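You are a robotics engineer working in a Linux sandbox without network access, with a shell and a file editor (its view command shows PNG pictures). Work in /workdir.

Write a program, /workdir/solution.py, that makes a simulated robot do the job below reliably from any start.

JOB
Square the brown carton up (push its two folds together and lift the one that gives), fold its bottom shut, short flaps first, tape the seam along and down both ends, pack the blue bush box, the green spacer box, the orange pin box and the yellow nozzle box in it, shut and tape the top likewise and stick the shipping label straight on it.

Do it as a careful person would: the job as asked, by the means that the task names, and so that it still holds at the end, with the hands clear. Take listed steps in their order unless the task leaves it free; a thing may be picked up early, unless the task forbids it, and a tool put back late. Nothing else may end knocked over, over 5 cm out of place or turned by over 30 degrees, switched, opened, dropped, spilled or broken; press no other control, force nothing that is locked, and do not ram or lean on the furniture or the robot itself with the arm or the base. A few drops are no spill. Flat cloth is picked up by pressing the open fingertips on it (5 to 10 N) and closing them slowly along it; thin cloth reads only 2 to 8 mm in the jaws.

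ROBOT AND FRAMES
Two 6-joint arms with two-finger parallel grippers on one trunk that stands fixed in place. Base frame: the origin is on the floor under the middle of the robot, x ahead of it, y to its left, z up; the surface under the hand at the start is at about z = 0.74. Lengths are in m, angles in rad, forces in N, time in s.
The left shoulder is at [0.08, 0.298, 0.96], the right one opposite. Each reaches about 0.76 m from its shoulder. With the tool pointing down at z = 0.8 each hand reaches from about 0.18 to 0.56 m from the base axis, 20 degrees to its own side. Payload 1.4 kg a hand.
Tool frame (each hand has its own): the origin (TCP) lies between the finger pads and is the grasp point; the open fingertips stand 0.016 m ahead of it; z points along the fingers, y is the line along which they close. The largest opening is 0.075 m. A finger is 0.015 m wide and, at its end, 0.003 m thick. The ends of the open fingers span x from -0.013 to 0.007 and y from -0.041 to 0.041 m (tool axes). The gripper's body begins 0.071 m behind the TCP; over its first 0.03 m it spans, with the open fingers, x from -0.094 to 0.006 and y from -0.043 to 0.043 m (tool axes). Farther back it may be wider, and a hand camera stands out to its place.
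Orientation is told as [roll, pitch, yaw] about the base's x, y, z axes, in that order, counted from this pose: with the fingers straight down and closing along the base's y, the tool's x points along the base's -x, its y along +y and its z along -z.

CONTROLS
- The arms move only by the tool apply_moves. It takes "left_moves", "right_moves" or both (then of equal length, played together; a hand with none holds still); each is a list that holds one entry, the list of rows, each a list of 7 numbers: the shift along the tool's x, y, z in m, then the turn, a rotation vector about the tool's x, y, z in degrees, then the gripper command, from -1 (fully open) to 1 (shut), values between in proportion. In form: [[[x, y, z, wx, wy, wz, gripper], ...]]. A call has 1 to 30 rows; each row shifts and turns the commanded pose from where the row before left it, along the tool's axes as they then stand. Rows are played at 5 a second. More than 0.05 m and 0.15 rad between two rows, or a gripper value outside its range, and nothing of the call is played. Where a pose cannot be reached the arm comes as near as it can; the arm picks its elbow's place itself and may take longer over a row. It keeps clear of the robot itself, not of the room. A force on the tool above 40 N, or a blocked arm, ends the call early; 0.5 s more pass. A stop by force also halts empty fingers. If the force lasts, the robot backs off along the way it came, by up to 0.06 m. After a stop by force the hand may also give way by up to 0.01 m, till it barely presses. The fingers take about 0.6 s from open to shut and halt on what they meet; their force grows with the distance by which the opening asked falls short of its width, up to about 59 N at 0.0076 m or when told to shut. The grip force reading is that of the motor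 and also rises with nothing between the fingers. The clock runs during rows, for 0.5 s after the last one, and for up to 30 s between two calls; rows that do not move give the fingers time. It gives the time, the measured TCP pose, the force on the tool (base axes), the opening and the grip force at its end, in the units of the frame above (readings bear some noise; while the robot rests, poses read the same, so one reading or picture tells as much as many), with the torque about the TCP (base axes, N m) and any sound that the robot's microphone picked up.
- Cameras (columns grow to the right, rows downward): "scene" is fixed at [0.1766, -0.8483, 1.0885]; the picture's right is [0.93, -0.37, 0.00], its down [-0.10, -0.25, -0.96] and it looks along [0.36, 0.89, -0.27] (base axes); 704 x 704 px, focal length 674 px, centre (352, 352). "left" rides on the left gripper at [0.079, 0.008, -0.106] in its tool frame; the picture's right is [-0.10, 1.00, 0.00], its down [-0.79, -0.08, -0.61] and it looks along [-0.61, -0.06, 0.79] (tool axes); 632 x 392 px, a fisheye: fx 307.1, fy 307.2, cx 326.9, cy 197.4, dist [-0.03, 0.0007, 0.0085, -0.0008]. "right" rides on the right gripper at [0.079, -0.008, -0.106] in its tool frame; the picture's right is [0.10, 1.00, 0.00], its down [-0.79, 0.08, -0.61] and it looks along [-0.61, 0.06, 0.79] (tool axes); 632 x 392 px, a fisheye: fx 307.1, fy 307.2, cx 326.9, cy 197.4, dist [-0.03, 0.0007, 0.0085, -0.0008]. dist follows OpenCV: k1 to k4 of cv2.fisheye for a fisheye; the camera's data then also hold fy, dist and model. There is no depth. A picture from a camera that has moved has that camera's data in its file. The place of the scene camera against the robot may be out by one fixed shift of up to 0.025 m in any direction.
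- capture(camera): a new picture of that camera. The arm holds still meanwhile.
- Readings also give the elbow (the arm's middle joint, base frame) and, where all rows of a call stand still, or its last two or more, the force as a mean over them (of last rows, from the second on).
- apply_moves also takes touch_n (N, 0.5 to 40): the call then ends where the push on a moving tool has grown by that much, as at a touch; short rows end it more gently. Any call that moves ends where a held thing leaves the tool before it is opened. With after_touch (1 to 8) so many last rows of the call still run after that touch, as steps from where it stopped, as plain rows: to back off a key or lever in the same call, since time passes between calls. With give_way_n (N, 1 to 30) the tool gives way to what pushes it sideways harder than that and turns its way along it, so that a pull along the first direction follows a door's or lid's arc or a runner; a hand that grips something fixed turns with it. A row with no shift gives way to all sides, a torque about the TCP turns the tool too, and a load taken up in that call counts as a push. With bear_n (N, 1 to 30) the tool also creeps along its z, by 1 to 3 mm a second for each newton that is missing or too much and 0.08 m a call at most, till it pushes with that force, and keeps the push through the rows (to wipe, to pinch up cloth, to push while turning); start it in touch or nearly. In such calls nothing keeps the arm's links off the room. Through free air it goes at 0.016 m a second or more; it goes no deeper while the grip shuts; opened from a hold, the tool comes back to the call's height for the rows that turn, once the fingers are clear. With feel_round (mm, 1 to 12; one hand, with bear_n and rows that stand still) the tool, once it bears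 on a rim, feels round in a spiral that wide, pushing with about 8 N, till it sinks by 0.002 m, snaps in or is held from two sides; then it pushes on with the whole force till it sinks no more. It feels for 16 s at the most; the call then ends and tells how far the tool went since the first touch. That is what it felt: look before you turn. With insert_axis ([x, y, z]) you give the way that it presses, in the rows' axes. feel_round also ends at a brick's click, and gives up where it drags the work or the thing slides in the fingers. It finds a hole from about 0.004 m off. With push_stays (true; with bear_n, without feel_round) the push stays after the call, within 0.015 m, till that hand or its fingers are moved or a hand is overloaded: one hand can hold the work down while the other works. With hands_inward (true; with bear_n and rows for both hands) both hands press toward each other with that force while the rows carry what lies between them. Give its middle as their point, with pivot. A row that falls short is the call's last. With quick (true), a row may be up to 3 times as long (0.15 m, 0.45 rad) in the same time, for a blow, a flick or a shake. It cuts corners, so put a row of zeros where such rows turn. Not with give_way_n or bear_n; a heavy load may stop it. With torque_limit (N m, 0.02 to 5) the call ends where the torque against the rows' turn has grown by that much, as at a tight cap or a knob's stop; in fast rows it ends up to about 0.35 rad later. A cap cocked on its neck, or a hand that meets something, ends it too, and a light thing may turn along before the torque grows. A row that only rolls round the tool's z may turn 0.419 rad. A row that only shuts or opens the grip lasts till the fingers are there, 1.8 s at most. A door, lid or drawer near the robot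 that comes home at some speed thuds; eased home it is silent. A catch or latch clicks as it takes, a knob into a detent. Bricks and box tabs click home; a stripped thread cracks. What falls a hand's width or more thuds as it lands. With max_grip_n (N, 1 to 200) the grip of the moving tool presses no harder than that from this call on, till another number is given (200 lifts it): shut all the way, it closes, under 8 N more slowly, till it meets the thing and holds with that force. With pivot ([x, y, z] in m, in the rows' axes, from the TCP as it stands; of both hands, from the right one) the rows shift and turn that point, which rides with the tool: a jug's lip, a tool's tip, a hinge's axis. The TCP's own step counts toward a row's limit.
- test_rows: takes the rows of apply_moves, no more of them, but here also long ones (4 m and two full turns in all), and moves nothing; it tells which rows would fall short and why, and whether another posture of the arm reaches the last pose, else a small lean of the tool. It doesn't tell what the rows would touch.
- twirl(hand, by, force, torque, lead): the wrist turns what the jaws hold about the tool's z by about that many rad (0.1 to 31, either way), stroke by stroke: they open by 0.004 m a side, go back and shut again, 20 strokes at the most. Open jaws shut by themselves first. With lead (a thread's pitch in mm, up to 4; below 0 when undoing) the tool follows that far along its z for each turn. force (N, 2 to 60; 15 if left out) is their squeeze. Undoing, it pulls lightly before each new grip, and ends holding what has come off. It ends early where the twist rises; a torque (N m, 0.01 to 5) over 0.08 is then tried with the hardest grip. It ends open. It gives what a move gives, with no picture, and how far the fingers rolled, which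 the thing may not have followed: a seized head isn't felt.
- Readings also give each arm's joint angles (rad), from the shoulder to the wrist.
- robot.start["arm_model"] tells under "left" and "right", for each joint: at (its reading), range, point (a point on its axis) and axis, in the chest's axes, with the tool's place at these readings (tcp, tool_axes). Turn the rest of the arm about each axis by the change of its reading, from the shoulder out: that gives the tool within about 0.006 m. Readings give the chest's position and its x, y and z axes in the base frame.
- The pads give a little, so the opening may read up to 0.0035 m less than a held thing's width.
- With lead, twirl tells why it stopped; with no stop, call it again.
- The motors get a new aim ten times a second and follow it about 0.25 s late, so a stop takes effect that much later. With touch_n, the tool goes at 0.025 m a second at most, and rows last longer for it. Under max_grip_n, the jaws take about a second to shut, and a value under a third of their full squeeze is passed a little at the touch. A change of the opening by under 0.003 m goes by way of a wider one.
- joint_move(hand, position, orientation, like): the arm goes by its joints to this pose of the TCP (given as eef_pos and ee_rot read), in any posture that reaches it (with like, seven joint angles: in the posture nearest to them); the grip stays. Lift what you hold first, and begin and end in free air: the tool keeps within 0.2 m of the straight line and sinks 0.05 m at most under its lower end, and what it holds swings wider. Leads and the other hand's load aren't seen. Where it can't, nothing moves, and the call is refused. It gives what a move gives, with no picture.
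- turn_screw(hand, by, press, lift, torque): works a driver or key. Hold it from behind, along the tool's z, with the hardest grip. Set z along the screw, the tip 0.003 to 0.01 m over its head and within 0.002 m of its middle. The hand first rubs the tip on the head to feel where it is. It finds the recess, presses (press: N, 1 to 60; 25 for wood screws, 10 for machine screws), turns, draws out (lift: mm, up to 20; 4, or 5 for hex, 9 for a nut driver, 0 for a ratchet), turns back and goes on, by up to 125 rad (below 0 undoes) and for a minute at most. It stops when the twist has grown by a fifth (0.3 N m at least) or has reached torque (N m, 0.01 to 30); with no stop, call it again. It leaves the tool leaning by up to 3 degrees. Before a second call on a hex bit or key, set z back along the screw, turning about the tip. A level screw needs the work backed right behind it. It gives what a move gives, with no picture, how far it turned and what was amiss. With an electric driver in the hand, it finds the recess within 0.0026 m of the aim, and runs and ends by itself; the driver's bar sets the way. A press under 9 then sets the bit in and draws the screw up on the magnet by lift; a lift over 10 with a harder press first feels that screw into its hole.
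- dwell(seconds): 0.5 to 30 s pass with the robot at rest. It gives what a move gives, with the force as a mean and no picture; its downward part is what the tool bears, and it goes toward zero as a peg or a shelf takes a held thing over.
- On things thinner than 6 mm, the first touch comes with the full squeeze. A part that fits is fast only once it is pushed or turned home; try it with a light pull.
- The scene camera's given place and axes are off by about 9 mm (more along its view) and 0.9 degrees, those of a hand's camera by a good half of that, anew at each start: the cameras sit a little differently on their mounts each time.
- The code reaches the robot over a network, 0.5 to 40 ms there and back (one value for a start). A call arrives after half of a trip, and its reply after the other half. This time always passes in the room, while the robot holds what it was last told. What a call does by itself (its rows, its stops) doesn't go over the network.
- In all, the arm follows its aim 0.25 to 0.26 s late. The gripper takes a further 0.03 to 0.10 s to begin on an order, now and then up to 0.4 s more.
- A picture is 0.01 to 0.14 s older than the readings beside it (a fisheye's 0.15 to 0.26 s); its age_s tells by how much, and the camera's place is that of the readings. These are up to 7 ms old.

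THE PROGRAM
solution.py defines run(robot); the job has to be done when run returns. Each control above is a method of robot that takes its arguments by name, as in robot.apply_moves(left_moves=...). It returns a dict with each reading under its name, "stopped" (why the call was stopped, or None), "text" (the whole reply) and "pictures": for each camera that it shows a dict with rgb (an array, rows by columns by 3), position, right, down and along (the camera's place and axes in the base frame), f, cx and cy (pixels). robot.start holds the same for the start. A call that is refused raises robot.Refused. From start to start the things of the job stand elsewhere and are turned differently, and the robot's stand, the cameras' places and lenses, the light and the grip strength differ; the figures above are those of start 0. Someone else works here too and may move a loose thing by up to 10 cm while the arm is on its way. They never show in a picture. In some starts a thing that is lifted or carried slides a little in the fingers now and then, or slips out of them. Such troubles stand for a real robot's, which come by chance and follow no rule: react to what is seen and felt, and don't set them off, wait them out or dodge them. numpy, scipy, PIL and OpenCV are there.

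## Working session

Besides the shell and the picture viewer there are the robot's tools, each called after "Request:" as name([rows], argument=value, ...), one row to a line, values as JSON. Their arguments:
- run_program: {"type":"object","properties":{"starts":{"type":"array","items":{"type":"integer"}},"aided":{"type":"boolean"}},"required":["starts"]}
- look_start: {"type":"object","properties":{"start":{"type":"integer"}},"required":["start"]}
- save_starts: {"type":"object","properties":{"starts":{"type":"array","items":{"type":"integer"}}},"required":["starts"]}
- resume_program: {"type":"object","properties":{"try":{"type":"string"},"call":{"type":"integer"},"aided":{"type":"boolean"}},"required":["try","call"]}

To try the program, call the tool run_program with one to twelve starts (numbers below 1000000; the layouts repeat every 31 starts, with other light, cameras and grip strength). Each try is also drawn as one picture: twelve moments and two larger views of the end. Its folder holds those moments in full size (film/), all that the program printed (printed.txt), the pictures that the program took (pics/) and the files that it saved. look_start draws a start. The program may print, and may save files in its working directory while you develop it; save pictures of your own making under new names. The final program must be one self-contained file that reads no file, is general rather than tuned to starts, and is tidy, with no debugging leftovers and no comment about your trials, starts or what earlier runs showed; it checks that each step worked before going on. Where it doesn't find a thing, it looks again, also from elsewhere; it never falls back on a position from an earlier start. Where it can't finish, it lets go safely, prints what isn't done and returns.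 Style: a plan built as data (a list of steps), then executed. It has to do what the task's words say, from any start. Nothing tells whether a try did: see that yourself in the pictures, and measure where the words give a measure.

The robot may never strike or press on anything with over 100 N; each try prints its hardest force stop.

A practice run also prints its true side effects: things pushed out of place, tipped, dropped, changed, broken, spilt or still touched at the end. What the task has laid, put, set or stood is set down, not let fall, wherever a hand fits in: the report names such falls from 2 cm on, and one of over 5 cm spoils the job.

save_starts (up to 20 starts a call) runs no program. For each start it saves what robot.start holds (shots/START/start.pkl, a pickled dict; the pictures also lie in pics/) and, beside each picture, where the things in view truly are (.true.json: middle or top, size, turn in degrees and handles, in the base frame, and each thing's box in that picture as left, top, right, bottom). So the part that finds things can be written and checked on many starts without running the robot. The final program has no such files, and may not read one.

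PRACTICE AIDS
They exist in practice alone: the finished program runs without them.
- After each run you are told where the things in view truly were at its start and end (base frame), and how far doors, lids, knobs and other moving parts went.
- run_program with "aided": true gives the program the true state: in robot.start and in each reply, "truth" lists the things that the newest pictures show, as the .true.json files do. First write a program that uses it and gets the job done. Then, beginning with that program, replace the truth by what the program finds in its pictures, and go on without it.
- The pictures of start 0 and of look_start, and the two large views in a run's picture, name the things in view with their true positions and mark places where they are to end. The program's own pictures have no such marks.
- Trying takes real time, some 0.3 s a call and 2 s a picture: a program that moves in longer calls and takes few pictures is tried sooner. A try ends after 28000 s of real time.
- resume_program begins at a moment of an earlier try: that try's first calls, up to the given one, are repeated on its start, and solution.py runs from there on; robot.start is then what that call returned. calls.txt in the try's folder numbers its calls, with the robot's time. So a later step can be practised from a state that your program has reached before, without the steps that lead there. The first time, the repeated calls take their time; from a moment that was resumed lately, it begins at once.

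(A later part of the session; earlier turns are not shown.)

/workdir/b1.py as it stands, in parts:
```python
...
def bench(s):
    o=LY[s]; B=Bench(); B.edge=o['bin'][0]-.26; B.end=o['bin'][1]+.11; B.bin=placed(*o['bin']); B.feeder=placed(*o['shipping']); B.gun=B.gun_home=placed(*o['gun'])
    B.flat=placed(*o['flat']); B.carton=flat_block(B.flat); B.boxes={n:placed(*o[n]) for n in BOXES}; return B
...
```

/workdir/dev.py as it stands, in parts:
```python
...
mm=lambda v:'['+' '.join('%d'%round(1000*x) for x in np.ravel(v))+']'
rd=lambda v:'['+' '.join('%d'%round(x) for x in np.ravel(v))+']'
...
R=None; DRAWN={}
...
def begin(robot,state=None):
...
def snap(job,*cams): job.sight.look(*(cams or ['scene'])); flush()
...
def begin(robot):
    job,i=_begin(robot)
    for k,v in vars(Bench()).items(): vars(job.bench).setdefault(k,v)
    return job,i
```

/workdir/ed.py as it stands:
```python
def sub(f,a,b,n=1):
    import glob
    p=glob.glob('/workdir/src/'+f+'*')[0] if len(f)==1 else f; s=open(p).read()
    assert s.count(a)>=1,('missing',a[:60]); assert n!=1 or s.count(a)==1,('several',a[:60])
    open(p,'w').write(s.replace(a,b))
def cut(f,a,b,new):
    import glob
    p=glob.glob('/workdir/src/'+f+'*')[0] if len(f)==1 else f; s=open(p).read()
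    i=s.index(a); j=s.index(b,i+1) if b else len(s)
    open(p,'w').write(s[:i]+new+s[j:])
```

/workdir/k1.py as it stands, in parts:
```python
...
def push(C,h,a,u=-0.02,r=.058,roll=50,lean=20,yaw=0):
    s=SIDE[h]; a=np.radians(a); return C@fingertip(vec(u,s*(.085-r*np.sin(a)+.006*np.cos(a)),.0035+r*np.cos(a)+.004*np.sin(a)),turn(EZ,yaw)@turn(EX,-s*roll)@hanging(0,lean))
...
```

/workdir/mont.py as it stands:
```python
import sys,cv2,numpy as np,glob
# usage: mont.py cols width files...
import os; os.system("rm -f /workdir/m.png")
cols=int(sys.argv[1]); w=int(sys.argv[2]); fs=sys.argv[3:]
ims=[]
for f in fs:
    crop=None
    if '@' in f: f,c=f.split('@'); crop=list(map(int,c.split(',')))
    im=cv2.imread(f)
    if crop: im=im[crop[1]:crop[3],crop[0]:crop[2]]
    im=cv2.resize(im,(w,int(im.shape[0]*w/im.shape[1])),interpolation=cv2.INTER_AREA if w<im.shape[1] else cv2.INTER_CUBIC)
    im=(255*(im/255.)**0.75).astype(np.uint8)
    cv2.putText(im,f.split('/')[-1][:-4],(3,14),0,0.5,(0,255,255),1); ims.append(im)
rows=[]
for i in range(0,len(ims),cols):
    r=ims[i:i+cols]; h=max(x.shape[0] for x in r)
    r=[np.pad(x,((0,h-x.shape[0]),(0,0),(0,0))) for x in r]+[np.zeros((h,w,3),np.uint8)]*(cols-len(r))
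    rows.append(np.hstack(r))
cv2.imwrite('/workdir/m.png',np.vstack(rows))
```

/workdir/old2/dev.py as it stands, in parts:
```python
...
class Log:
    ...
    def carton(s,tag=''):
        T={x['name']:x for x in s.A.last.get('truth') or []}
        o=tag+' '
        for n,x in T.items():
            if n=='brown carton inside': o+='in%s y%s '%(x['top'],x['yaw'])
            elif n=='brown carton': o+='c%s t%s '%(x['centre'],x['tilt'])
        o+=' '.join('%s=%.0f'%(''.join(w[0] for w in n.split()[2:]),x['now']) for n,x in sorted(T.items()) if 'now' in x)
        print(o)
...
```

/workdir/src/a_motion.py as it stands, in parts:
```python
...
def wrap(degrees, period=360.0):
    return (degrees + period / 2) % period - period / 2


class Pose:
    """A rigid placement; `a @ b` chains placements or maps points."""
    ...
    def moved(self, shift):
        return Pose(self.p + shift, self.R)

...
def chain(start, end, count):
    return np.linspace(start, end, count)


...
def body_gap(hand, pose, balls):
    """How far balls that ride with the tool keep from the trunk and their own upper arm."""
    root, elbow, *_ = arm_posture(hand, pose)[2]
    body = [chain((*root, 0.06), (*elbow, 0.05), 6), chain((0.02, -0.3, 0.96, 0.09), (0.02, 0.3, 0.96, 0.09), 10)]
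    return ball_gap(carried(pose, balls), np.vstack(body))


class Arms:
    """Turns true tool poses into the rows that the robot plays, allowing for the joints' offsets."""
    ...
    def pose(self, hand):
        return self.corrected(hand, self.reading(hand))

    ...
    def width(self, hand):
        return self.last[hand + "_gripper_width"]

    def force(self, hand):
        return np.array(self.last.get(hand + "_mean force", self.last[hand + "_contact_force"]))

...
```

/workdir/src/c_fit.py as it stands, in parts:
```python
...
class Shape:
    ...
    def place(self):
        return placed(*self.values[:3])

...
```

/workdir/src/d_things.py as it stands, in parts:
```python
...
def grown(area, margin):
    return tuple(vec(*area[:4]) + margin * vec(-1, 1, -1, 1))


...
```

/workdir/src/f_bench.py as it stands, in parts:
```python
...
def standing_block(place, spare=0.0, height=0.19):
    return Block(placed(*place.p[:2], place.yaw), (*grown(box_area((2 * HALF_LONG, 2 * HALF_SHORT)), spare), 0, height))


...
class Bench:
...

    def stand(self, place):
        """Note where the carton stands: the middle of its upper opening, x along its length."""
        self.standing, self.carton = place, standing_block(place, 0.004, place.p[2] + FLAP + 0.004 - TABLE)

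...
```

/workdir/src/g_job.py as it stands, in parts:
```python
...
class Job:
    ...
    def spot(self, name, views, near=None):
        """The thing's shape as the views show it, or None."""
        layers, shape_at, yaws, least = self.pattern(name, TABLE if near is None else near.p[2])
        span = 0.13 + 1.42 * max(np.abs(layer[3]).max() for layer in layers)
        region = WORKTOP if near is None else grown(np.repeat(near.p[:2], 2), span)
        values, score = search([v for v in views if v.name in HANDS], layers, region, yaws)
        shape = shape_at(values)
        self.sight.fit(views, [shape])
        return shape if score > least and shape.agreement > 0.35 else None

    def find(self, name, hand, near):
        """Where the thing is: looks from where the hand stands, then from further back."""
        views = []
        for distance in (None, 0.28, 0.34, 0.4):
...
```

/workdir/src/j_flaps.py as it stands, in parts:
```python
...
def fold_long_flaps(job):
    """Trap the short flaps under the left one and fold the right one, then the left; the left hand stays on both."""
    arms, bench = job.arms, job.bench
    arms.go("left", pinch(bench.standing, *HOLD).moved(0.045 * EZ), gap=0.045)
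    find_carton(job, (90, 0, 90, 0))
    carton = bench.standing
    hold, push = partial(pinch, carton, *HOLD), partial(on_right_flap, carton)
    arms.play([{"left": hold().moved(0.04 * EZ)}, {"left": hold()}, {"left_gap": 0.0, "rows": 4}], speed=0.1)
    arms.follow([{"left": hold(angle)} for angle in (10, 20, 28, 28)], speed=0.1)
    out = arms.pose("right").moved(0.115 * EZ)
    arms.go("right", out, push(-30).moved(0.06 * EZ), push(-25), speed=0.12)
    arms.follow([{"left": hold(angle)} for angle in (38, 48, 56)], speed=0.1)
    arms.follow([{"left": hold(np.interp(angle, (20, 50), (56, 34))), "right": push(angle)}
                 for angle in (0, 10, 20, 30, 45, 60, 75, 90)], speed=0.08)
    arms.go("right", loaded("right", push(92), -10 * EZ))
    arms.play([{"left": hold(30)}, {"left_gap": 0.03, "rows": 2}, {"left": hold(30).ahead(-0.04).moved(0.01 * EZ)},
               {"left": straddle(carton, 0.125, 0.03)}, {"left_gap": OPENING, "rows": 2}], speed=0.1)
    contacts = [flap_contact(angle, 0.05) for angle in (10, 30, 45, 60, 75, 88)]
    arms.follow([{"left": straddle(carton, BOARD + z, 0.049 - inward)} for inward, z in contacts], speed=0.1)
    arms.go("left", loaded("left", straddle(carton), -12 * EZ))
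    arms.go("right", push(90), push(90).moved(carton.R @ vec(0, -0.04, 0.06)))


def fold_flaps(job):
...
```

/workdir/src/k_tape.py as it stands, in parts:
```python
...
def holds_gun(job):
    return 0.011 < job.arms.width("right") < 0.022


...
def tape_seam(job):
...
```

```bash
cd /workdir; cat sim.py s3.py ed.py lg.sh v.sh; grep -n "def true_gun" -A14 old2/g.py
```

```text
import dev
from dev import *
VERB=[1]
def dry(job):
    """no robot: play legs perfectly, report reach and clearance"""
    A=job.arms; A.offsets={h:np.zeros(6) for h in HANDS}; A.reading=lambda h:A.sent[h]; A.wd={}
    A.width=lambda h:max(A.gap[h],A.wd.get(h,.0033)); A.force=lambda h:np.zeros(3)
    def play(legs,**k):
        who=[f for f in traceback.extract_stack() if '/src' in f.filename and 'a_motion' not in f.filename and 'g_job' not in f.filename][-1]
        names=list(job.bench.named()); worst={}
        for i,leg in enumerate(legs):
            a=dict(A.sent)
            for s in (.5,1):
                for h in HANDS:
                    A.gap[h]=leg.get(h+'_gap',A.gap[h])
                    if h in leg:
                        w=a[h].toward(leg[h],s); A.sent[h]=arm_pose(h,reachable_angles(h,w)); d=w.apart(A.sent[h])
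                        if d[1]>.05 or d[0]>.005: worst[h[0]+'.reach']=min(worst.get(h[0]+'.reach',(9,)),(-round(np.degrees(d[1])),i,round(1000*np.linalg.norm(w@TIP-A.sent[h]@TIP))))
                B={h:job.balls(h,A.sent[h]) for h in HANDS}; c={'arms':ball_gap(*B.values())}
                for h in HANDS:
                    if h in leg:
                        c.update({h[0]+'.'+n:t.clearance(B[h]) for n,t in job.bench.named().items() if t and (n!='carton' or k.get('speed')==.3)}); c[h[0]+'.body']=body_gap(h,A.sent[h],gripper_balls(0.))
                for n,v in c.items():
                    if v<.008: worst[n]=min(worst.get(n,(99,)),(round(1000*v),i))
        if worst: print('  ',who.name,who.lineno,' '.join('%s%s'%(n,list(v)) for n,v in worst.items()))
    A.play=play
    for k,v in vars(Bench()).items(): vars(job.bench).setdefault(k,v)
    dev.holds_gun=lambda j:True; dev.find_carton=lambda *a,**k:np.zeros(4); dev.find_flat=lambda j:None; job.find=lambda n,h,near:near
    return job
from sim import *
job=dry(state('057',6)[0]); p=gun_rest(job.bench); print(p.p,p.yaw,job.bench.gun.p,job.bench.gun.yaw); tape_seam(job)
for w in ((.39,-.12,-28),(.39,-.12,-40),(.42,-.1,-28),(.47,-.05,-28)):
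  for z in (.923,.84):
    C=placed(*w,z); P=[bearing_gun(gun_on(C,*x[:3]),TAPING_GRIP,C.R@vec(x[3],0,x[4])) for x in (UP_FAR_END+ALONG_SEAM)[::3]+DOWN_NEAR_END[1::2]+TEAR_OFF]
    print(w,z,rd([100*joint_room('right',p) for p in P]),mm([min(body_gap('right',p,carried(TAPING_GRIP.inv(),GUN_BALLS)),body_gap('right',p,gripper_balls(0.))) for p in P[8:]]))
def sub(f,a,b,n=1):
    import glob
    p=glob.glob('/workdir/src/'+f+'*')[0] if len(f)==1 else f; s=open(p).read()
    assert s.count(a)>=1,('missing',a[:60]); assert n!=1 or s.count(a)==1,('several',a[:60])
    open(p,'w').write(s.replace(a,b))
def cut(f,a,b,new):
    import glob
    p=glob.glob('/workdir/src/'+f+'*')[0] if len(f)==1 else f; s=open(p).read()
    i=s.index(a); j=s.index(b,i+1) if b else len(s)
    open(p,'w').write(s[:i]+new+s[j:])
#!/bin/bash
# lg.sh [from] [to] : compact log of latest run (RUN= prefix)
d=$(ls -d /workdir/runs/* | tail -1); [ -n "$RUN" ] && d=$(ls -d /workdir/runs/$RUN*|head -1)
awk -v a=${1:-0} -v b=${2:-9999} '/^#/{n=substr($1,2)+0} n>=a && n<=b' $d/log.txt | grep -v " left$\| right$\| scene$" | grep -v "${SKIP:-XXXX}" | sed -E 's/ t[0-9]+ [a-z_]+:[0-9]+>/ /; s/\.0([], ])/\1/g; s/, / /g; s/ c\[[-0-9 ]*\] t90//; s/w0 //g; s/ [a-z_]*:([0-9]+) / :\1 /' | cut -c1-${W:-170}
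#!/bin/bash
# v.sh cols width crop glob... (latest run)
d=$(ls -d /workdir/runs/* | tail -1); [ -n "$RUN" ] && d=$(ls -d /workdir/runs/$RUN*); cd $d
rm -f /workdir/m.png; c=$1; w=$2; crop=$3; shift 3; fs=""
for g in "$@"; do for f in $g; do if [[ $f == *scene* && $crop != - ]]; then fs="$fs $f@$crop"; else fs="$fs $f"; fi; done; done
python3 /workdir/mont.py $c $w $fs
17:def true_gun(A):
18-    x=[x for x in A.last['truth'] if 'gun' in x['name']][0]; G=A.pose('right')@gr.inv()
19-    def mk(v): return Pose(G.p+v[:3],Rotation.from_rotvec(v[3:]).as_matrix()@G.R)
20-    def f(v):
21-        g=mk(v); r=[(g@vec(.0934,.017,0)-x['centre'])/.0003,[(np.degrees(np.arccos(g.R[2,2]))-x['tilt'])/.3,wrap(g.yaw-x['yaw'])/.3*min(1,3*np.hypot(*g.R[:2,0]))],v[:3]/.01,v[3:]/.03]
22-        if 'handles' in x: r.append((g.p-x['handles'][0])/.0003)
23-        return np.concatenate(r)
24-    return mk(least_squares(f,np.zeros(6)).x)
25-def gs(A,K,t=''):
26-    g=K.inv()@true_gun(A); m=K.inv()@A.pose('right')@gr.inv()
27-    f=lambda g:'%s side %.1f head %.1f tilt %.0f'%(np.round(1000*(g@ROL)),np.degrees(np.arcsin(g.R[2,2])),np.degrees(np.arcsin(g.R[0,2])),np.degrees(np.arctan2(g.R[0,0],-g.R[2,0])))
28-    print(t,'read',f(m),'| true',f(g),np.round(K.R.T@A.force('right')),A.last['stopped'] or '')
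```

```bash
cd /workdir; cat > /tmp/e.py <<'E'
from ed import *
sub('a','''    """How far balls that ride with the tool keep from the trunk and their own upper arm."""''','''    """How far balls that ride with the tool keep from the shoulders and their own upper arm."""''')
sub('a','chain((0.02, -0.3, 0.96, 0.09), (0.02, 0.3, 0.96, 0.09), 10)]','chain((0.05, -0.3, 0.94, 0.08), (0.05, 0.3, 0.94, 0.08), 2)]')
sub('f','''    def stand(self, place):
        """Note where the carton stands: the middle of its upper opening, x along its length."""
        self.standing, self.carton = place, standing_block(place, 0.004, place.p[2] + FLAP + 0.004 - TABLE)''','''    def stand(self, place, flaps=FLAP):
        """Note where the carton stands (the middle of its upper opening, x along it) and how high its flaps reach."""
        self.standing, self.carton = place, standing_block(place, 0.004, place.p[2] + flaps + 0.004 - TABLE)''')
sub('j','''push(90).moved(carton.R @ vec(0, -0.04, 0.06)))
''','''push(90).moved(carton.R @ vec(0, -0.04, 0.06)))
    bench.stand(carton, 0.015)
''')
E
PYTHONPATH=. python3 /tmp/e.py
cat >> dev.py <<'E'
def true_gun(A,gr):
    x=[x for x in A.last['truth'] if 'gun' in x['name']][0]; G=A.pose('right')@gr.inv()
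    def mk(v): return Pose(G.p+v[:3],Rotation.from_rotvec(v[3:]).as_matrix()@G.R)
    def f(v):
        g=mk(v); r=[(g@vec(.0934,.017,0)-x['centre'])/.0003,[(np.degrees(np.arccos(g.R[2,2]))-x['tilt'])/.3,wrap(g.yaw-x['yaw'])/.3*min(1,3*np.hypot(*g.R[:2,0]))],v[:3]/.01,v[3:]/.03]
        if 'handles' in x: r.append((g.p-x['handles'][0])/.0003)
        return np.concatenate(r)
    return mk(least_squares(f,np.zeros(6)).x)
def gs(job,t=''):
    A=job.arms; K=job.bench.standing; gr=TAPING_GRIP
    f=lambda g:'%s s%.0f h%.0f t%.0f'%(mm(g@ROLLER),np.degrees(np.arcsin(g.R[2,2])),np.degrees(np.arcsin(g.R[0,2])),np.degrees(np.arctan2(g.R[0,0],-g.R[2,0])))
    try: tr=f(K.inv()@true_gun(A,gr))
    except Exception: tr='?'
    c=R.now.get('brown carton')
    o='#%d %s read%s true%s F%s c%s %s'%(R.n,t,f(K.inv()@A.pose('right')@gr.inv()),tr,rd(K.R.T@A.force('right')),mm(K.inv()@vec(*c['centre'])) if c else '',A.heard)
    open('gun.txt','a').write(o+'\n')
E
cat > solution.py <<'E'
import sys; sys.path.insert(0,'/workdir')
import dev
from dev import *
def run(robot):
    job,i=begin(robot); job.bench.stand(job.bench.standing,.015)
    _go=Arms.go; n=[0]
    def go(self,hand,*a,**k):
        r=_go(self,hand,*a,**k)
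        if 'roll_tape' in [f.name for f in traceback.extract_stack()]:
            gs(job,str(n[0])); n[0]+=1
            if n[0]%3==0: snap(job,'scene','left')
        return r
    Arms.go=go
    try: tape_seam(job)
    except Failed as e: print(e)
    snap(job,'scene','left','right')
    print([ (k,{a:b for a,b in v.items() if a not in ('name','box')}) for k,v in dev.R.now.items() if 'tape' in k])
E
```

```text
(no output)
```

Request:
resume_program(try="057_start1", call=181, aided=true)

```text
start 1: the program ran to its end; ended at 321 s after 26 calls; force stops 0; side effects: pk carton back bottom is still touched; pk carton front bottom is still touched; picture: runs/058_start1/film.png
truly, at the start (base frame, m): brown carton middle [0.4, -0.095, 0.742], turned -90.0 degrees; blue bush box middle [0.31, 0.274, 0.759], turned 6.0 degrees; brown carton inside top [0.355, -0.095, 0.828], turned -90.0 degrees; green spacer box middle [0.295, 0.195, 0.757], turned -87.0 degrees; orange pin box middle [0.35, 0.132, 0.755], turned 84.0 degrees; yellow nozzle box middle [0.468, 0.174, 0.758], turned -122.0 degrees; shipping label middle [0.57, 0.155, 0.815], turned -90.0 degrees; brown carton left bottom flap middle [0.31, -0.06, 0.749], turned to 0.0 degrees (shut 90.0, open 0.0); brown carton front bottom flap middle [0.306, -0.095, 0.742], turned to 0.0 degrees (shut 90.0, open 0.0); brown carton left wall middle [0.4, -0.06, 0.749], turned to 2.0 degrees (shut 90.0, open 0.0); brown carton back bottom flap middle [0.306, -0.265, 0.752], turned to 0.0 degrees (shut 90.0, open 0.0); brown carton back wall middle [0.4, -0.265, 0.752], turned to 178.0 degrees (shut 90.0, open 0.0); brown carton left top flap middle [0.49, -0.06, 0.749], turned to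 0.0 degrees (shut 90.0, open 0.0); brown carton front top flap middle [0.494, -0.095, 0.742], turned to 0.0 degrees (shut 90.0, open 0.0); brown carton right bottom flap middle [0.31, -0.3, 0.745], turned to -0.0 degrees (shut 90.0, open 0.0); notes bin middle [0.47, 0.365, 0.802], turned -90.0 degrees
truly, at the end (base frame, m): brown carton middle [0.359, -0.199, 0.876], turned -27.0 degrees; green spacer box middle [0.263, 0.431, 0.757], turned -90.0 degrees; yellow nozzle box middle [0.468, 0.174, 0.758], turned -122.0 degrees; shipping label middle [0.57, 0.155, 0.815], turned -90.0 degrees; brown carton left bottom flap middle [0.326, -0.084, 0.917], turned to 98.7 degrees (shut 90.0, open 0.0); brown carton left wall middle [0.288, -0.065, 0.876], turned to 91.8 degrees (shut 90.0, open 0.0); brown carton back bottom flap middle [0.414, -0.081, 0.927], turned to 90.3 degrees (shut 90.0, open 0.0); brown carton front bottom flap middle [0.379, -0.161, 0.927], turned to 90.3 degrees (shut 90.0, open 0.0); brown carton back wall middle [0.433, -0.042, 0.876], turned to 88.2 degrees (shut 90.0, open 0.0); brown carton left top flap middle [0.288, -0.065, 0.786], turned to -0.0 degrees (shut 90.0, open 0.0); brown carton right bottom flap middle [0.466, -0.158, 0.923], turned to 90.0 degrees (shut 90.0, open 0.0); brown carton back top flap middle [0.433, -0.043, 0.783], turned to 1.1 degrees (shut 90.0, open 0.0); brown carton front top flap middle [0.36, -0.197, 0.783], turned to 3.9 degrees (shut 90.0, open 0.0); red tape gun middle [0.411, -0.478, 0.769], turned 30.0 degrees; brown carton right wall middle [0.505, -0.176, 0.876], turned to 91.8 degrees (shut 90.0, open 0.0); brown carton right top flap middle [0.505, -0.176, 0.786], turned to -0.0 degrees (shut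 90.0, open 0.0)
truly, parts that move: brown carton left bottom flap turns from 90 (shut) to 0 (open) degrees: 0 at the start, 0 to 165.4 on the way, 98.7 at the end; brown carton front bottom flap turns from 90 (shut) to 0 (open) degrees: 0 at the start, -1.1 to 90.3 on the way, 90.3 at the end; brown carton left wall turns from 90 (shut) to 0 (open) degrees: 2 at the start, 2 to 92.2 on the way, 91.8 at the end; brown carton back bottom flap turns from 90 (shut) to 0 (open) degrees: 0 at the start, 0 to 90.3 on the way, 90.3 at the end; brown carton back wall turns from 90 (shut) to 0 (open) degrees: 178 at the start, 87.8 to 178 on the way, 88.2 at the end; brown carton left top flap turns from 90 (shut) to 0 (open) degrees: 0 at the start, 0 to 0 on the way, -0 at the end; brown carton front top flap turns from 90 (shut) to 0 (open) degrees: 0 at the start, -2.2 to 5 on the way, 3.9 at the end; brown carton right bottom flap turns from 90 (shut) to 0 (open) degrees: -0 at the start, -0 to 96.5 on the way, 90 at the end
from 057_start1/state_06_181_263.1.pk 0.0008
the tape gun cannot be taken
[('red tape gun', {'centre': [0.411, -0.478, 0.769], 'size': [0.307, 0.125, 0.058], 'yaw': 30.0, 'tilt': 0, 'foot_top_z': [0.74, 0.798], 'handles': [[0.339, -0.54, 0.769]]})]
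```

```bash
cd /workdir; W=150 ./lg.sh; ./v.sh 3 632 - 'o*_right.png' 
```

```text
#182 :75 |r [346 -538 846] F[-2 1 0] w49.8 in[398 -123 921] y-27 bbf=90 fbf=90 lbf=99 rbf=90
   fit red [330 -543] [12] a0.55 n82
#184 :8 |r [365 -536 759] F[-1 1 3] w49.8 in[398 -123 921] y-27 bbf=90 fbf=90 lbf=99 rbf=90
#185 :71 |r [365 -536 758] F[2 -2 2] w21.8 in[398 -123 921] y-27 bbf=90 fbf=90 lbf=99 rbf=90
#186 :8 |r [367 -537 770] F[0 -1 -6] w21.8 in[398 -123 921] y-27 bbf=90 fbf=90 lbf=99 rbf=90
#187 :84 |r [344 -536 845] F[-1 0 -3] w49.8 in[398 -123 921] y-27 bbf=90 fbf=90 lbf=99 rbf=90
#188 :75 |r [361 -523 848] F[0 0 0] w49.8 in[398 -123 921] y-27 bbf=90 fbf=90 ftf=4 lbf=99 rbf=90
#189 :75 |r [362 -527 846] F[-2 2 0] w49.8 in[398 -123 921] y-27 bbf=90 fbf=90 lbf=99 rbf=90
   fit red [159 -460] [-177] a0.22 n55
#191 :75 |r [274 -486 921] F[3 -2 0] w49.8 in[398 -122 921] y-27 bbf=90 fbf=90 ftf=4 lbf=99 rbf=90
   fit red [332 -537] [32] a0.92 n78
#193 :75 |r [358 -524 847] F[0 0 2] w49.8 in[398 -122 921] y-27 bbf=90 fbf=90 ftf=4 lbf=99 rbf=90
   fit red [162 -458] [-170] a0.24 n54
#195 :75 |r [274 -486 921] F[1 -1 0] w49.8 in[398 -122 921] y-27 bbf=90 fbf=90 ftf=4 lbf=99 rbf=90
   fit red [334 -538] [32] a0.92 n78
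#197 :75 |r [358 -525 847] F[-2 3 0] w49.8 in[398 -122 921] y-27 bbf=90 fbf=90 lbf=99 rbf=90
   fit red [159 -463] [-176] a0.21 n56
#199 :75 |r [272 -486 920] F[1 -2 -1] w49.8 in[398 -122 921] y-27 bbf=90 fbf=90 ftf=4 lbf=99 rbf=90
   fit red [333 -537] [32] a0.92 n78
#201 :75 |r [358 -524 847] F[0 1 0] w49.8 in[398 -122 921] y-27 bbf=90 fbf=90 ftf=4 lbf=99 rbf=90
   fit red [159 -463] [-178] a0.24 n54
#203 :75 |r [274 -486 920] F[-1 1 -1] w49.8 in[398 -122 921] y-27 bbf=90 fbf=90 ftf=4 lbf=99 rbf=90
   fit red [333 -537] [32] a0.92 n78
```

View /workdir/m.png

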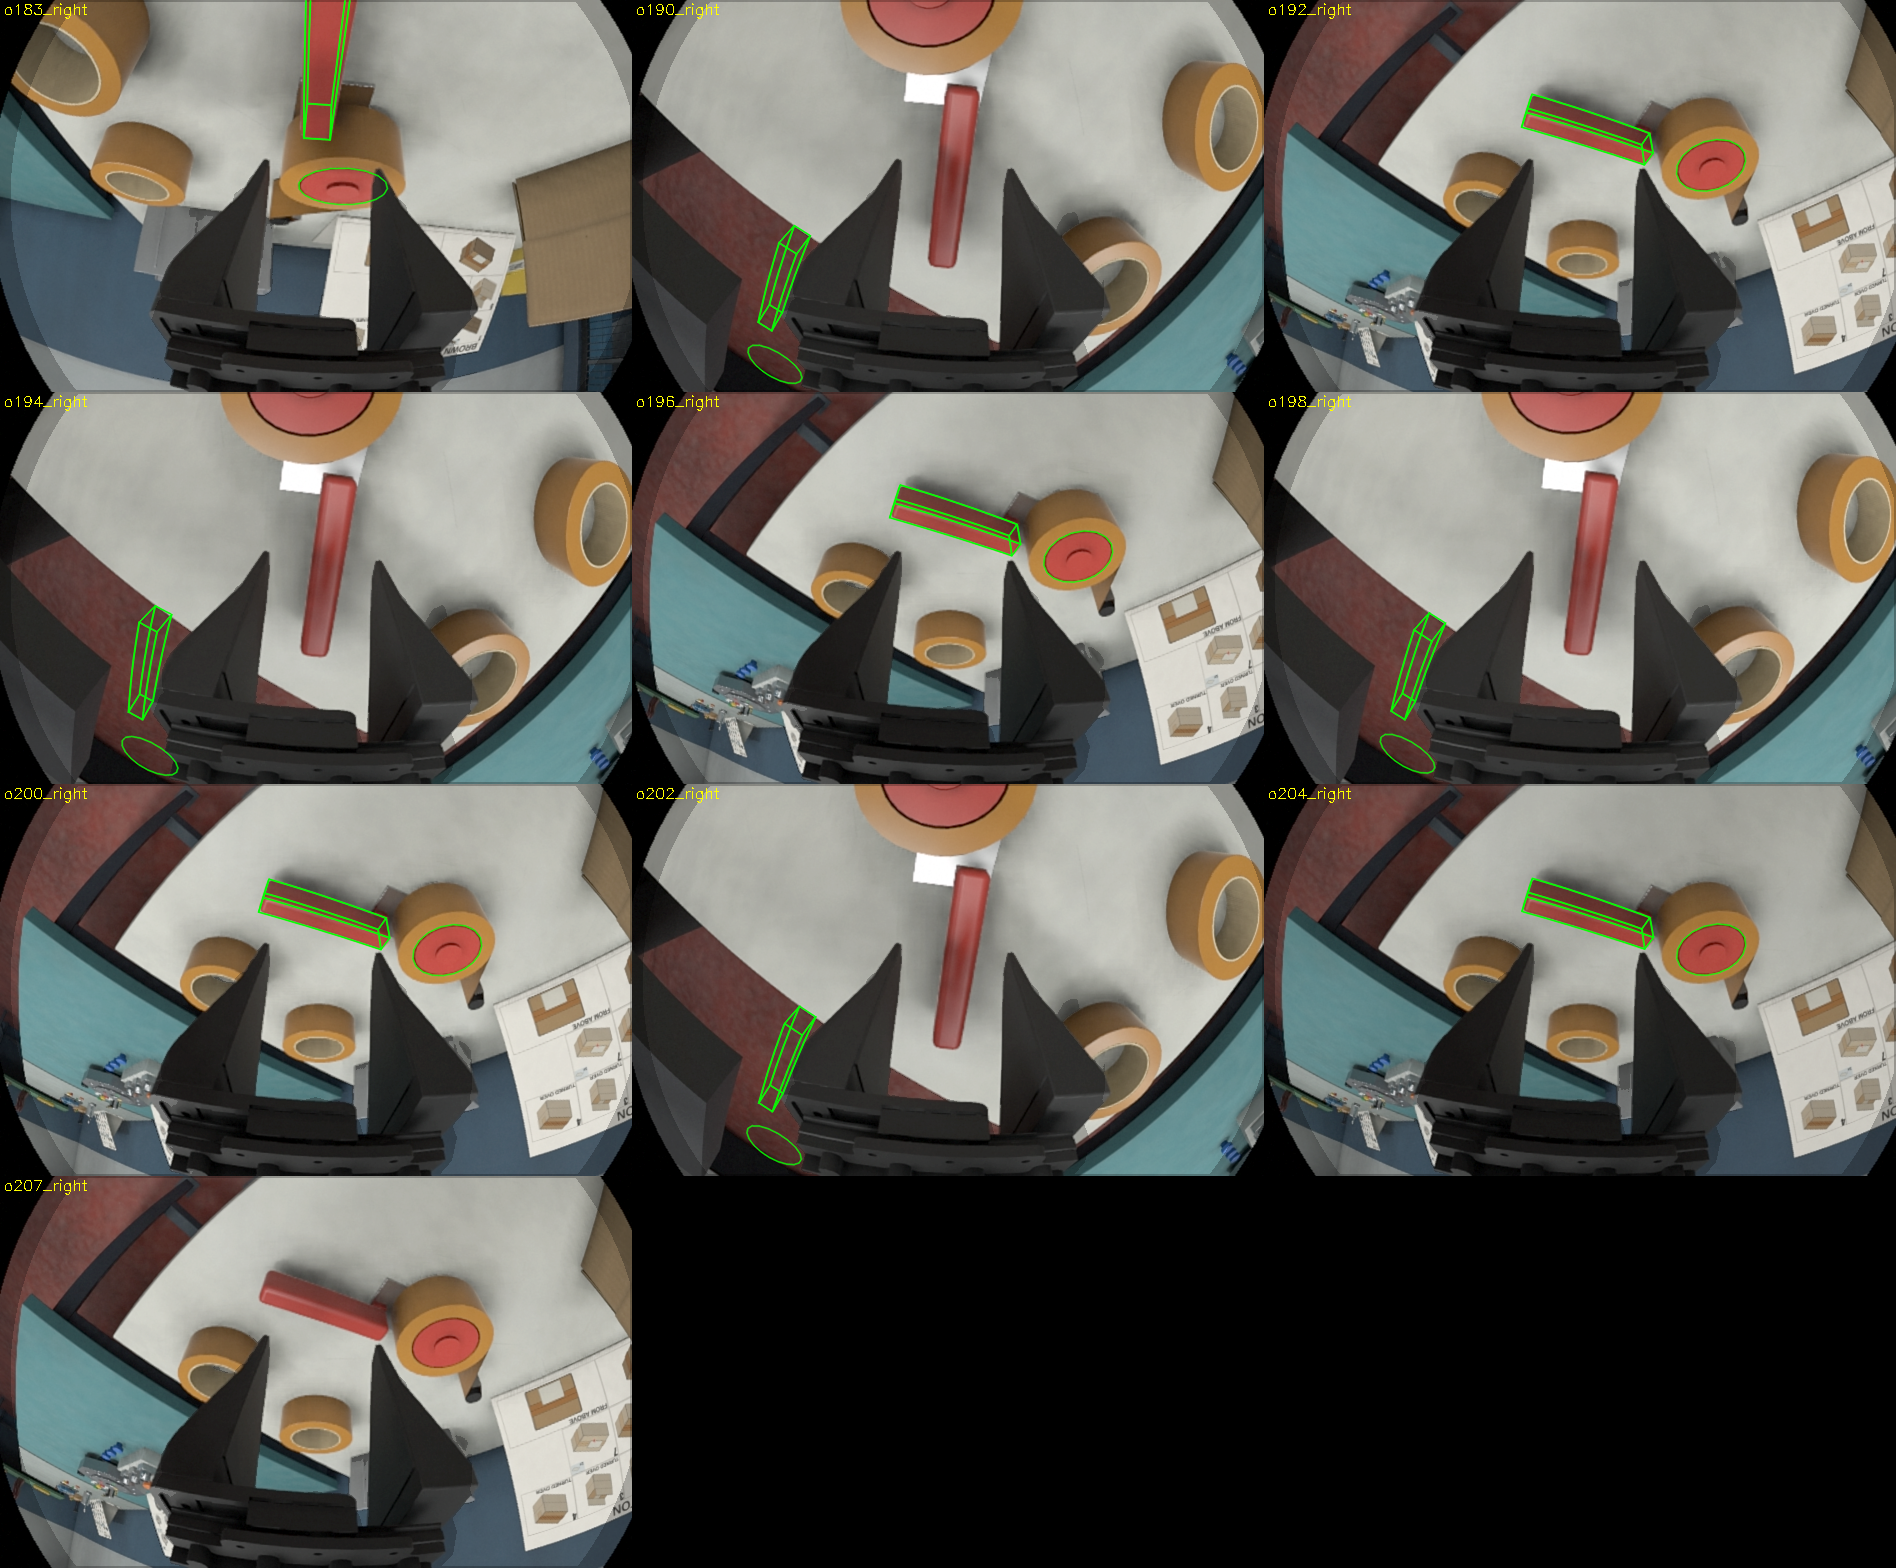

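```bash
cd /workdir; cat src/b_camera.py src/c_fit.py
```

```text
# Sector of hue (degrees) and range of saturation, both after white balance.
COLOURS = {"card": (23, 45, 0.17, 1), "tape": (24, 40, 0.56, 1), "orange": (12, 27, 0.45, 1),
           "yellow": (42, 62, 0.4, 1), "green": (115, 160, 0.3, 1), "blue": (208, 236, 0.33, 1),
           "red": (-14, 9, 0.4, 1)}


def white_of(rgb):
    """The colour of the brightest neutral surfaces."""
    pixels = rgb.reshape(-1, 3)[::3].astype(float)
    low, high = pixels.min(1), pixels.max(1)
    neutral = (high < 250) & (low > 0.75 * high)
    return np.median(pixels[neutral & (low >= np.percentile(low[neutral], 90))], axis=0)


class View:
    """One picture with its camera model; `pose` maps camera axes (right, down, along) to the base."""

    def __init__(self, picture, white=None):
        self.rgb = np.asarray(picture["rgb"])
        axes = np.column_stack([picture["right"], picture["down"], picture["along"]])
        self.pose = Pose(picture["position"], Rotation.from_matrix(axes).as_matrix())
        self.focal = vec(picture["f"], picture.get("fy", picture["f"]))
        self.centre = vec(picture["cx"], picture["cy"]) - 0.5
        self.dist = picture.get("dist")
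        self.white = white_of(self.rgb) if white is None else white
        self.image = cv2.GaussianBlur((self.rgb / self.white).astype(np.float32), (0, 0), 0.7)
        self.hue, self.saturation, self.value = cv2.split(cv2.cvtColor(self.image, cv2.COLOR_RGB2HSV))
        self.hidden = ~self.inside(np.indices(self.hue.shape)[::-1].transpose(1, 2, 0))

    def _bend(self, theta):
        return theta * (1 + sum(k * theta ** (2 * i + 2) for i, k in enumerate(self.dist)))

    def project(self, points, pose=None):
        c = (pose or self.pose).inv() @ points
        if self.dist is None:
            return c[..., :2] / np.maximum(c[..., 2:], 1e-3) * self.focal + self.centre
        r = np.linalg.norm(c[..., :2], axis=-1, keepdims=True) + 1e-12
        return c[..., :2] / r * self._bend(np.arctan2(r, c[..., 2:])) * self.focal + self.centre

    def rays(self, pixels):
        m = (np.asarray(pixels, float) - self.centre) / self.focal
        r = np.linalg.norm(m, axis=-1, keepdims=True) + 1e-12
        theta = np.arctan(r)
        if self.dist is not None:
            theta = r.copy()
            for _ in range(6):
                theta += r - self._bend(theta)
        return np.concatenate([m / r * np.sin(theta), np.cos(theta)], -1) @ self.pose.R.T

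    def on_level(self, pixels, z):
        d = self.rays(pixels)
        return self.pose.p + d * (z - self.pose.p[2]) / np.minimum(d[..., 2:], -1e-3)

    def inside(self, pixels, margin=2):
        h, w = self.rgb.shape[:2]
        ok = np.all((pixels >= margin) & (pixels <= vec(w - 1 - margin, h - 1 - margin)), -1)
        if self.dist is not None:
            ok &= np.linalg.norm(pixels - self.centre, axis=-1) < 1.03 * self.focal[0]
        return ok

    def mask(self, colour):
        if colour == "white":
            return (self.saturation < 0.17) & (self.value > 0.42)
        if colour == "dark":
            return (self.saturation < 0.35) & (self.value < 0.42)
        first, last, least, most = COLOURS[colour]
        return (((self.hue - first) % 360 < last - first) & (self.saturation > least)
                & (self.saturation <= most) & (self.saturation * self.value > 0.045))

    def solid(self, colour):
        """The colour's mask with print, slits and specks closed."""
        return cv2.morphologyEx(self.mask(colour).astype(np.uint8), cv2.MORPH_CLOSE, np.ones((3, 3), np.uint8))

    def hide(self, balls):
        """Mark what the balls cover, and dark pixels next to it, as not to be seen."""
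        cover = np.zeros(self.hue.shape, np.uint8)
        angles = np.linspace(0, 2 * np.pi, 12, endpoint=False)[:, None]
        for *centre, radius in balls:
            ray = vec(*centre) - self.pose.p
            if np.linalg.norm(ray) > 1.3 * radius and unit(ray) @ self.pose.R[:, 2] > 0.25:
                a = unit(np.cross(ray, self.pose.R[:, 0]))
                rim = centre + radius * (np.cos(angles) * a + np.sin(angles) * np.cross(unit(ray), a))
                cv2.fillPoly(cover, [np.round(self.project(rim)).astype(np.int32)], 1)
        near = cv2.dilate(cover, np.ones((41, 41), np.uint8)) > 0
        self.hidden |= (cover > 0) | (near & self.mask("dark") & ~self.mask("card"))

    def paint(self, polygons):
        """The pixels that the polygons cover."""
        cover = np.zeros(self.hue.shape, np.uint8)
        for corners in polygons:
            rim = np.linspace(corners, np.roll(corners, -1, 0), 6, endpoint=False, axis=1).reshape(-1, 3)
            cv2.fillPoly(cover, [np.round(np.clip(self.project(rim), -3000, 3000) * 8).astype(np.int32)], 1, shift=3)
        return cover > 0


def sample(image, pixels, outside=0.0):
    grid = np.asarray(pixels, np.float32)
    flat = grid if grid.ndim == 3 else grid[None]
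    found = cv2.remap(np.asarray(image, np.float32), flat, None, cv2.INTER_LINEAR, borderValue=outside)
    return found if grid.ndim == 3 else found[0]


def outline_matches(view, corners, faces, mask, hidden, reach):
    """Pair points on a shape's outline with the mask's edge, looking `reach` pixels to either side.

    Returns each point as a mix of the corners, its outward normal, the pixel found, and how many were sought."""
    cover = view.paint(corners[list(face)] for face in faces)
    pixels = view.project(corners)
    mixes, ends = [], np.eye(len(corners))
    for a, b in {tuple(sorted(edge)) for face in faces for edge in zip(face, np.roll(face, 1))}:
        count = int(np.clip(np.linalg.norm(pixels[a] - pixels[b]) / 6, 1, 30))
        share = ((np.arange(count) + 0.7) / (count + 0.4))[:, None]
        mixes.append([ends[a] + t * (ends[b] - ends[a]) for t in (share, share + 0.01)])
    mix, further = np.concatenate(mixes, axis=1)
    at = view.project(mix @ corners)
    normal = (view.project(further @ corners) - at)[:, ::-1] * vec(1, -1)
    normal /= np.linalg.norm(normal, axis=1, keepdims=True) + 1e-12
    side = sample(cover, at - 2.5 * normal) - sample(cover, at + 2.5 * normal)
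    keep = (np.abs(side) > 0.8) & (sample(hidden, at, 1) == 0)
    mix, at, normal = mix[keep], at[keep], (normal * np.sign(side)[:, None])[keep]
    if not keep.any():
        return mix, normal, at, 0
    steps = np.arange(-reach - 5, reach + 6)
    lines = at[:, None] + steps[None, :, None] * normal[:, None]
    leaving = ndimage.correlate1d(sample(mask, lines), vec(1, 1, 1, 0, -1, -1, -1) / 3, axis=1, mode="nearest")
    blocked = ndimage.maximum_filter1d(sample(hidden, lines, 1), 7, axis=1) > 0
    slope = np.linalg.norm(np.gradient(sample(view.image, lines), axis=1), axis=2)
    good = (leaving > 0.5) & ~blocked & (np.abs(steps) <= reach)
    nearest = np.argmax(np.where(good, 2 + leaving - 0.7 * np.abs(steps) / reach, 0), axis=1)
    weight = (slope * (np.abs(steps - steps[nearest][:, None]) <= 2)) ** 4 + 1e-20
    found = at + normal * ((weight @ steps) / weight.sum(1))[:, None]
    ok = good.any(1)
    return mix[ok], normal[ok], found[ok], len(ok)


BLOCK_FACES = [(0, 1, 2, 3), (4, 5, 6, 7), (0, 1, 5, 4), (1, 2, 6, 5), (2, 3, 7, 6), (3, 0, 4, 7)]


def rectangle(x0, x1, y0, y1, z=0.0):
    return np.array([(x0, y0, z), (x1, y0, z), (x1, y1, z), (x0, y1, z)], float)


def block(x0, x1, y0, y1, z0, z1):
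    return np.vstack([rectangle(x0, x1, y0, y1, z) for z in (z0, z1)])


def placed(x, y, yaw, z=TABLE):
    return Pose((x, y, z), turn(EZ, yaw))


def nudged(pose, change):
    return Pose(pose.p + change[:3], Rotation.from_rotvec(change[3:]).as_matrix() @ pose.R)


class Shape:
    """Something whose corners follow from a few numbers, the first three mostly x, y and yaw.

    `parts` pairs a colour with the faces whose joint outline it fills; `spread` is how far each
    number may lie off its guess; `carrier` is the hand in whose tool axes the corners are given."""

    def __init__(self, build, parts, values, spread, carrier=None):
        self.build, self.parts, self.carrier = build, parts, carrier
        self.values, self.spread = vec(*values), vec(*spread)
        self.sought = self.agreeing = 0
        self.doubt = self.spread

    @property
    def place(self):
        return placed(*self.values[:3])

    @property
    def agreement(self):
        return self.agreeing / (self.sought + 5)


class Sight:
    """Takes pictures, fits shapes to them and learns the errors of joints and camera mounts."""

    SLOTS = {"left": slice(0, 12), "right": slice(12, 24), "scene": slice(24, 30)}
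    ARM_ERRORS = np.r_[[0.06] * 6, [0.005] * 3, [0.006] * 3]
    SCENE_ERRORS = np.r_[[0.02] * 3, [0.016] * 3]
    ARM_PLAY = vec(0.004, 0.003, 0.003, 0.007, 0.008, 0.01)
    SCENE_PLAY = np.r_[[0.001] * 3, [0.001] * 3]

    def __init__(self, arms):
        self.arms = arms
        self.errors = np.zeros(30)
        self.white = {name: white_of(np.asarray(p["rgb"])) for name, p in arms.robot.start["pictures"].items()}

    def look(self, *cameras):
        return [self.view(name, self.arms.robot.capture(camera=name)["pictures"][name]) for name in cameras]

    def view(self, name, picture):
        view = View(picture, self.white[name])
        view.name, view.play, view.mount = name, np.zeros(6), view.pose
        view.angles = {h: arm_posture(h, self.arms.reading(h))[0] for h in HANDS}
        if name in HANDS:
            view.mount = self.arms.reading(name).inv() @ view.pose
        view.beyond, view.widths = view.hidden, {h: round(self.arms.width(h), 3) for h in HANDS}
        self.hide_arms(view)
        return view

    def hide_arms(self, view):
        self.aim(view)
        view.hidden = view.beyond.copy()
        for h in HANDS:
            view.hide(arm_balls(h, view.tools[h], view.widths[h]))

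    def aim(self, view):
        """Put the camera where the errors say; returns how it shifts and turns with each of them."""
        errors = self.errors[self.SLOTS[view.name]]
        angles = {h: view.angles[h] + self.errors[self.SLOTS[h]][:6] + view.play * (h == view.name) for h in HANDS}
        view.tools = {h: arm_pose(h, angles[h]) for h in HANDS}
        if view.name not in HANDS:
            view.pose = nudged(view.mount, errors + view.play)
            return np.eye(6)
        tool, joints = view.tools[view.name], twists(view.name, angles[view.name])
        view.pose = tool @ nudged(view.mount, errors[6:])
        joints[:, :3] += np.cross(joints[:, 3:], view.pose.p - tool.p)
        return np.vstack([joints, np.kron(np.eye(2), tool.R.T)])

    def error_prior(self):
        """Inverse covariance of the errors; the joints' offsets nearly cancel at the fingertips."""
        prior = np.diag(np.r_[self.ARM_ERRORS, self.ARM_ERRORS, self.SCENE_ERRORS] ** -2)
        for h in HANDS:
            shifts = twists(h, arm_posture(h, Pose((0.34, 0.3 * SIDE[h], 0.87), DOWN))[0])[:, :3] / 0.0025
            first = self.SLOTS[h].start
            prior[first:first + 6, first:first + 6] += shifts @ shifts.T
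        return prior

    def fit(self, views, shapes, reaches=(12, 6, 3), learn=False):
        """Move the shapes (and, to learn, the cameras) till their outlines lie on those in the views."""
        ends = 30 + np.cumsum([0] + [len(s.values) for s in shapes] + [6] * len(views))
        slots = {id(item): np.arange(a, b) for item, a, b in zip([*shapes, *views], ends, ends[1:])}
        plays = [self.ARM_PLAY if v.name in HANDS else self.SCENE_PLAY for v in views]
        prior = np.diag(np.concatenate([np.full(30, 1e-6)] + [s.spread for s in shapes] + plays) ** -2)
        guess = np.concatenate([self.errors] + [s.values for s in shapes] + [np.zeros(6 * len(views))])
        if learn:
            prior[:30, :30], guess[:30] = self.error_prior(), 0
        now = np.concatenate([self.errors] + [s.values for s in shapes] + [v.play for v in views])
        for reach in reaches:
            matches = [(view, shape, *found) for view in views for shape in shapes
                       for found in self.matches(view, shape, reach)]
            for _ in range(3):
                normal, slope = prior.copy(), prior @ (now - guess)
                motions = {id(v): self.aim(v) for v in views}
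                built = {id(s): np.array([s.build(s.values + step) for step in
                                          1e-4 * np.eye(len(s.values) + 1, len(s.values), -1)]) for s in shapes}
                for shape in shapes:
                    shape.sought = shape.agreeing = 0
                for view, shape, mix, outward, found, sought in matches:
                    points = mix @ built[id(shape)]
                    points = view.tools[shape.carrier] @ points if shape.carrier else points
                    probed = np.sum((view.project(points[0] + 1e-5 * np.eye(4, 3, -1)[:, None]) - found) * outward, -1)
                    miss, pull = probed[0], (probed[1:] - probed[0]).T / 1e-5
                    by_error = -np.c_[pull, np.cross(points[0] - view.pose.p, pull)] @ motions[id(view)].T
                    by_error[:, :6] *= shape.carrier != view.name
                    by_value = np.sum((points[1:] - points[0]) * pull, -1).T / 1e-4
                    rows = np.c_[by_error, by_value, by_error[:, :6]]
                    index = np.r_[np.arange(30)[self.SLOTS[view.name]], slots[id(shape)], slots[id(view)]]
                    weight = 0.5 / (max(0.8, reach / 4) ** 2 + miss ** 2)
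                    normal[np.ix_(index, index)] += rows.T @ (rows * weight[:, None])
                    slope[index] += rows.T @ (weight * miss)
                    shape.sought += sought
                    shape.agreeing += np.sum(np.abs(miss) < 2)
                now = now - np.linalg.solve(normal, slope)
                self.errors = now[:30]
                for shape in shapes:
                    shape.values = now[slots[id(shape)]]
                for view in views:
                    view.play = now[slots[id(view)]]
        doubt = np.sqrt(np.diag(np.linalg.inv(normal)))
        for shape in shapes:
            shape.doubt = doubt[slots[id(shape)]]
        for view in views:
            self.aim(view)
        self.arms.offsets = {h: self.errors[self.SLOTS[h]][:6] for h in HANDS}

    def matches(self, view, shape, reach):
        if shape.carrier in HANDS and not len(shape.values) and shape.carrier != view.name:
            return []
        self.aim(view)
        corners = shape.build(shape.values)
        corners = view.tools[shape.carrier] @ corners if shape.carrier else corners
        hidden = view.hidden if len(shape.values) else view.beyond
        return [outline_matches(view, corners, faces, view.solid(colour), hidden, reach)
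                for colour, faces in shape.parts]


CELL = 0.003


def level_grid(region, z):
    x0, x1, y0, y1 = region
    x, y = np.meshgrid(np.arange(x0, x1, CELL), np.arange(y0, y1, CELL))
    return np.dstack([x, y, np.full_like(x, z)])


def evidence(views, colour, points):
    """From -1 to 1: how far the views agree that the points show the colour."""
    votes, seen = 0.0, 0.3
    for view in views:
        pixels = view.project(points)
        votes = votes + sample((2.0 * view.mask(colour) - 1) * ~view.hidden, pixels)
        seen = seen + sample(~view.hidden, pixels)
    return votes / seen


def search(views, layers, region, yaws):
    """The x, y and yaw at which a pattern fits best, and its score from -1 to 1.

    Each layer gives a colour, a height, a weight and a rectangle, less a second one if there is one."""
    half = int(1.42 * max(np.abs(layer[3]).max() for layer in layers) / CELL) + 1
    patch = level_grid((-half * CELL, (half + 0.5) * CELL) * 2, 0)
    maps = [evidence(views, colour, level_grid(region, TABLE + z)) for colour, z, *_ in layers]
    best = (-1.0, None)
    for yaw in yaws:
        x, y, _ = (patch @ turn(EZ, yaw)).transpose(2, 0, 1)
        score = 0
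        for seen, (_, _, weight, *areas) in zip(maps, layers):
            kernel = np.logical_xor.reduce([(x > x0) & (x < x1) & (y > y0) & (y < y1) for x0, x1, y0, y1 in areas])
            score = score + weight * cv2.filter2D(seen, -1, kernel / kernel.sum(), borderType=cv2.BORDER_CONSTANT)
        row, column = np.unravel_index(np.argmax(score), score.shape)
        best = max(best, (score.max() / sum(abs(layer[2]) for layer in layers),
                          (region[0] + column * CELL, region[2] + row * CELL, yaw)))
    return best[::-1]
```

```bash
cd /workdir; cat > /tmp/e.py <<'E'
from ed import *
cut('g','        span = 0.13','        values, score = search','''        region = WORKTOP
        if near is not None:
            shape = shape_at((*near.p[:2], near.yaw))
            self.sight.fit(views, [shape], (20, 10, 5, 3))
            if shape.agreement > 0.7:
                return shape
            region = grown(np.repeat(near.p[:2], 2), 0.13 + 1.42 * max(np.abs(layer[3]).max() for layer in layers))
            region = (max(region[0], self.bench.edge - 0.01), *region[1:])
''')
sub('k','0.011 < job.arms.width("right") < 0.022','0.014 < job.arms.width("right") < 0.028')
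E
PYTHONPATH=. python3 /tmp/e.py
```

```text
(no output)
```

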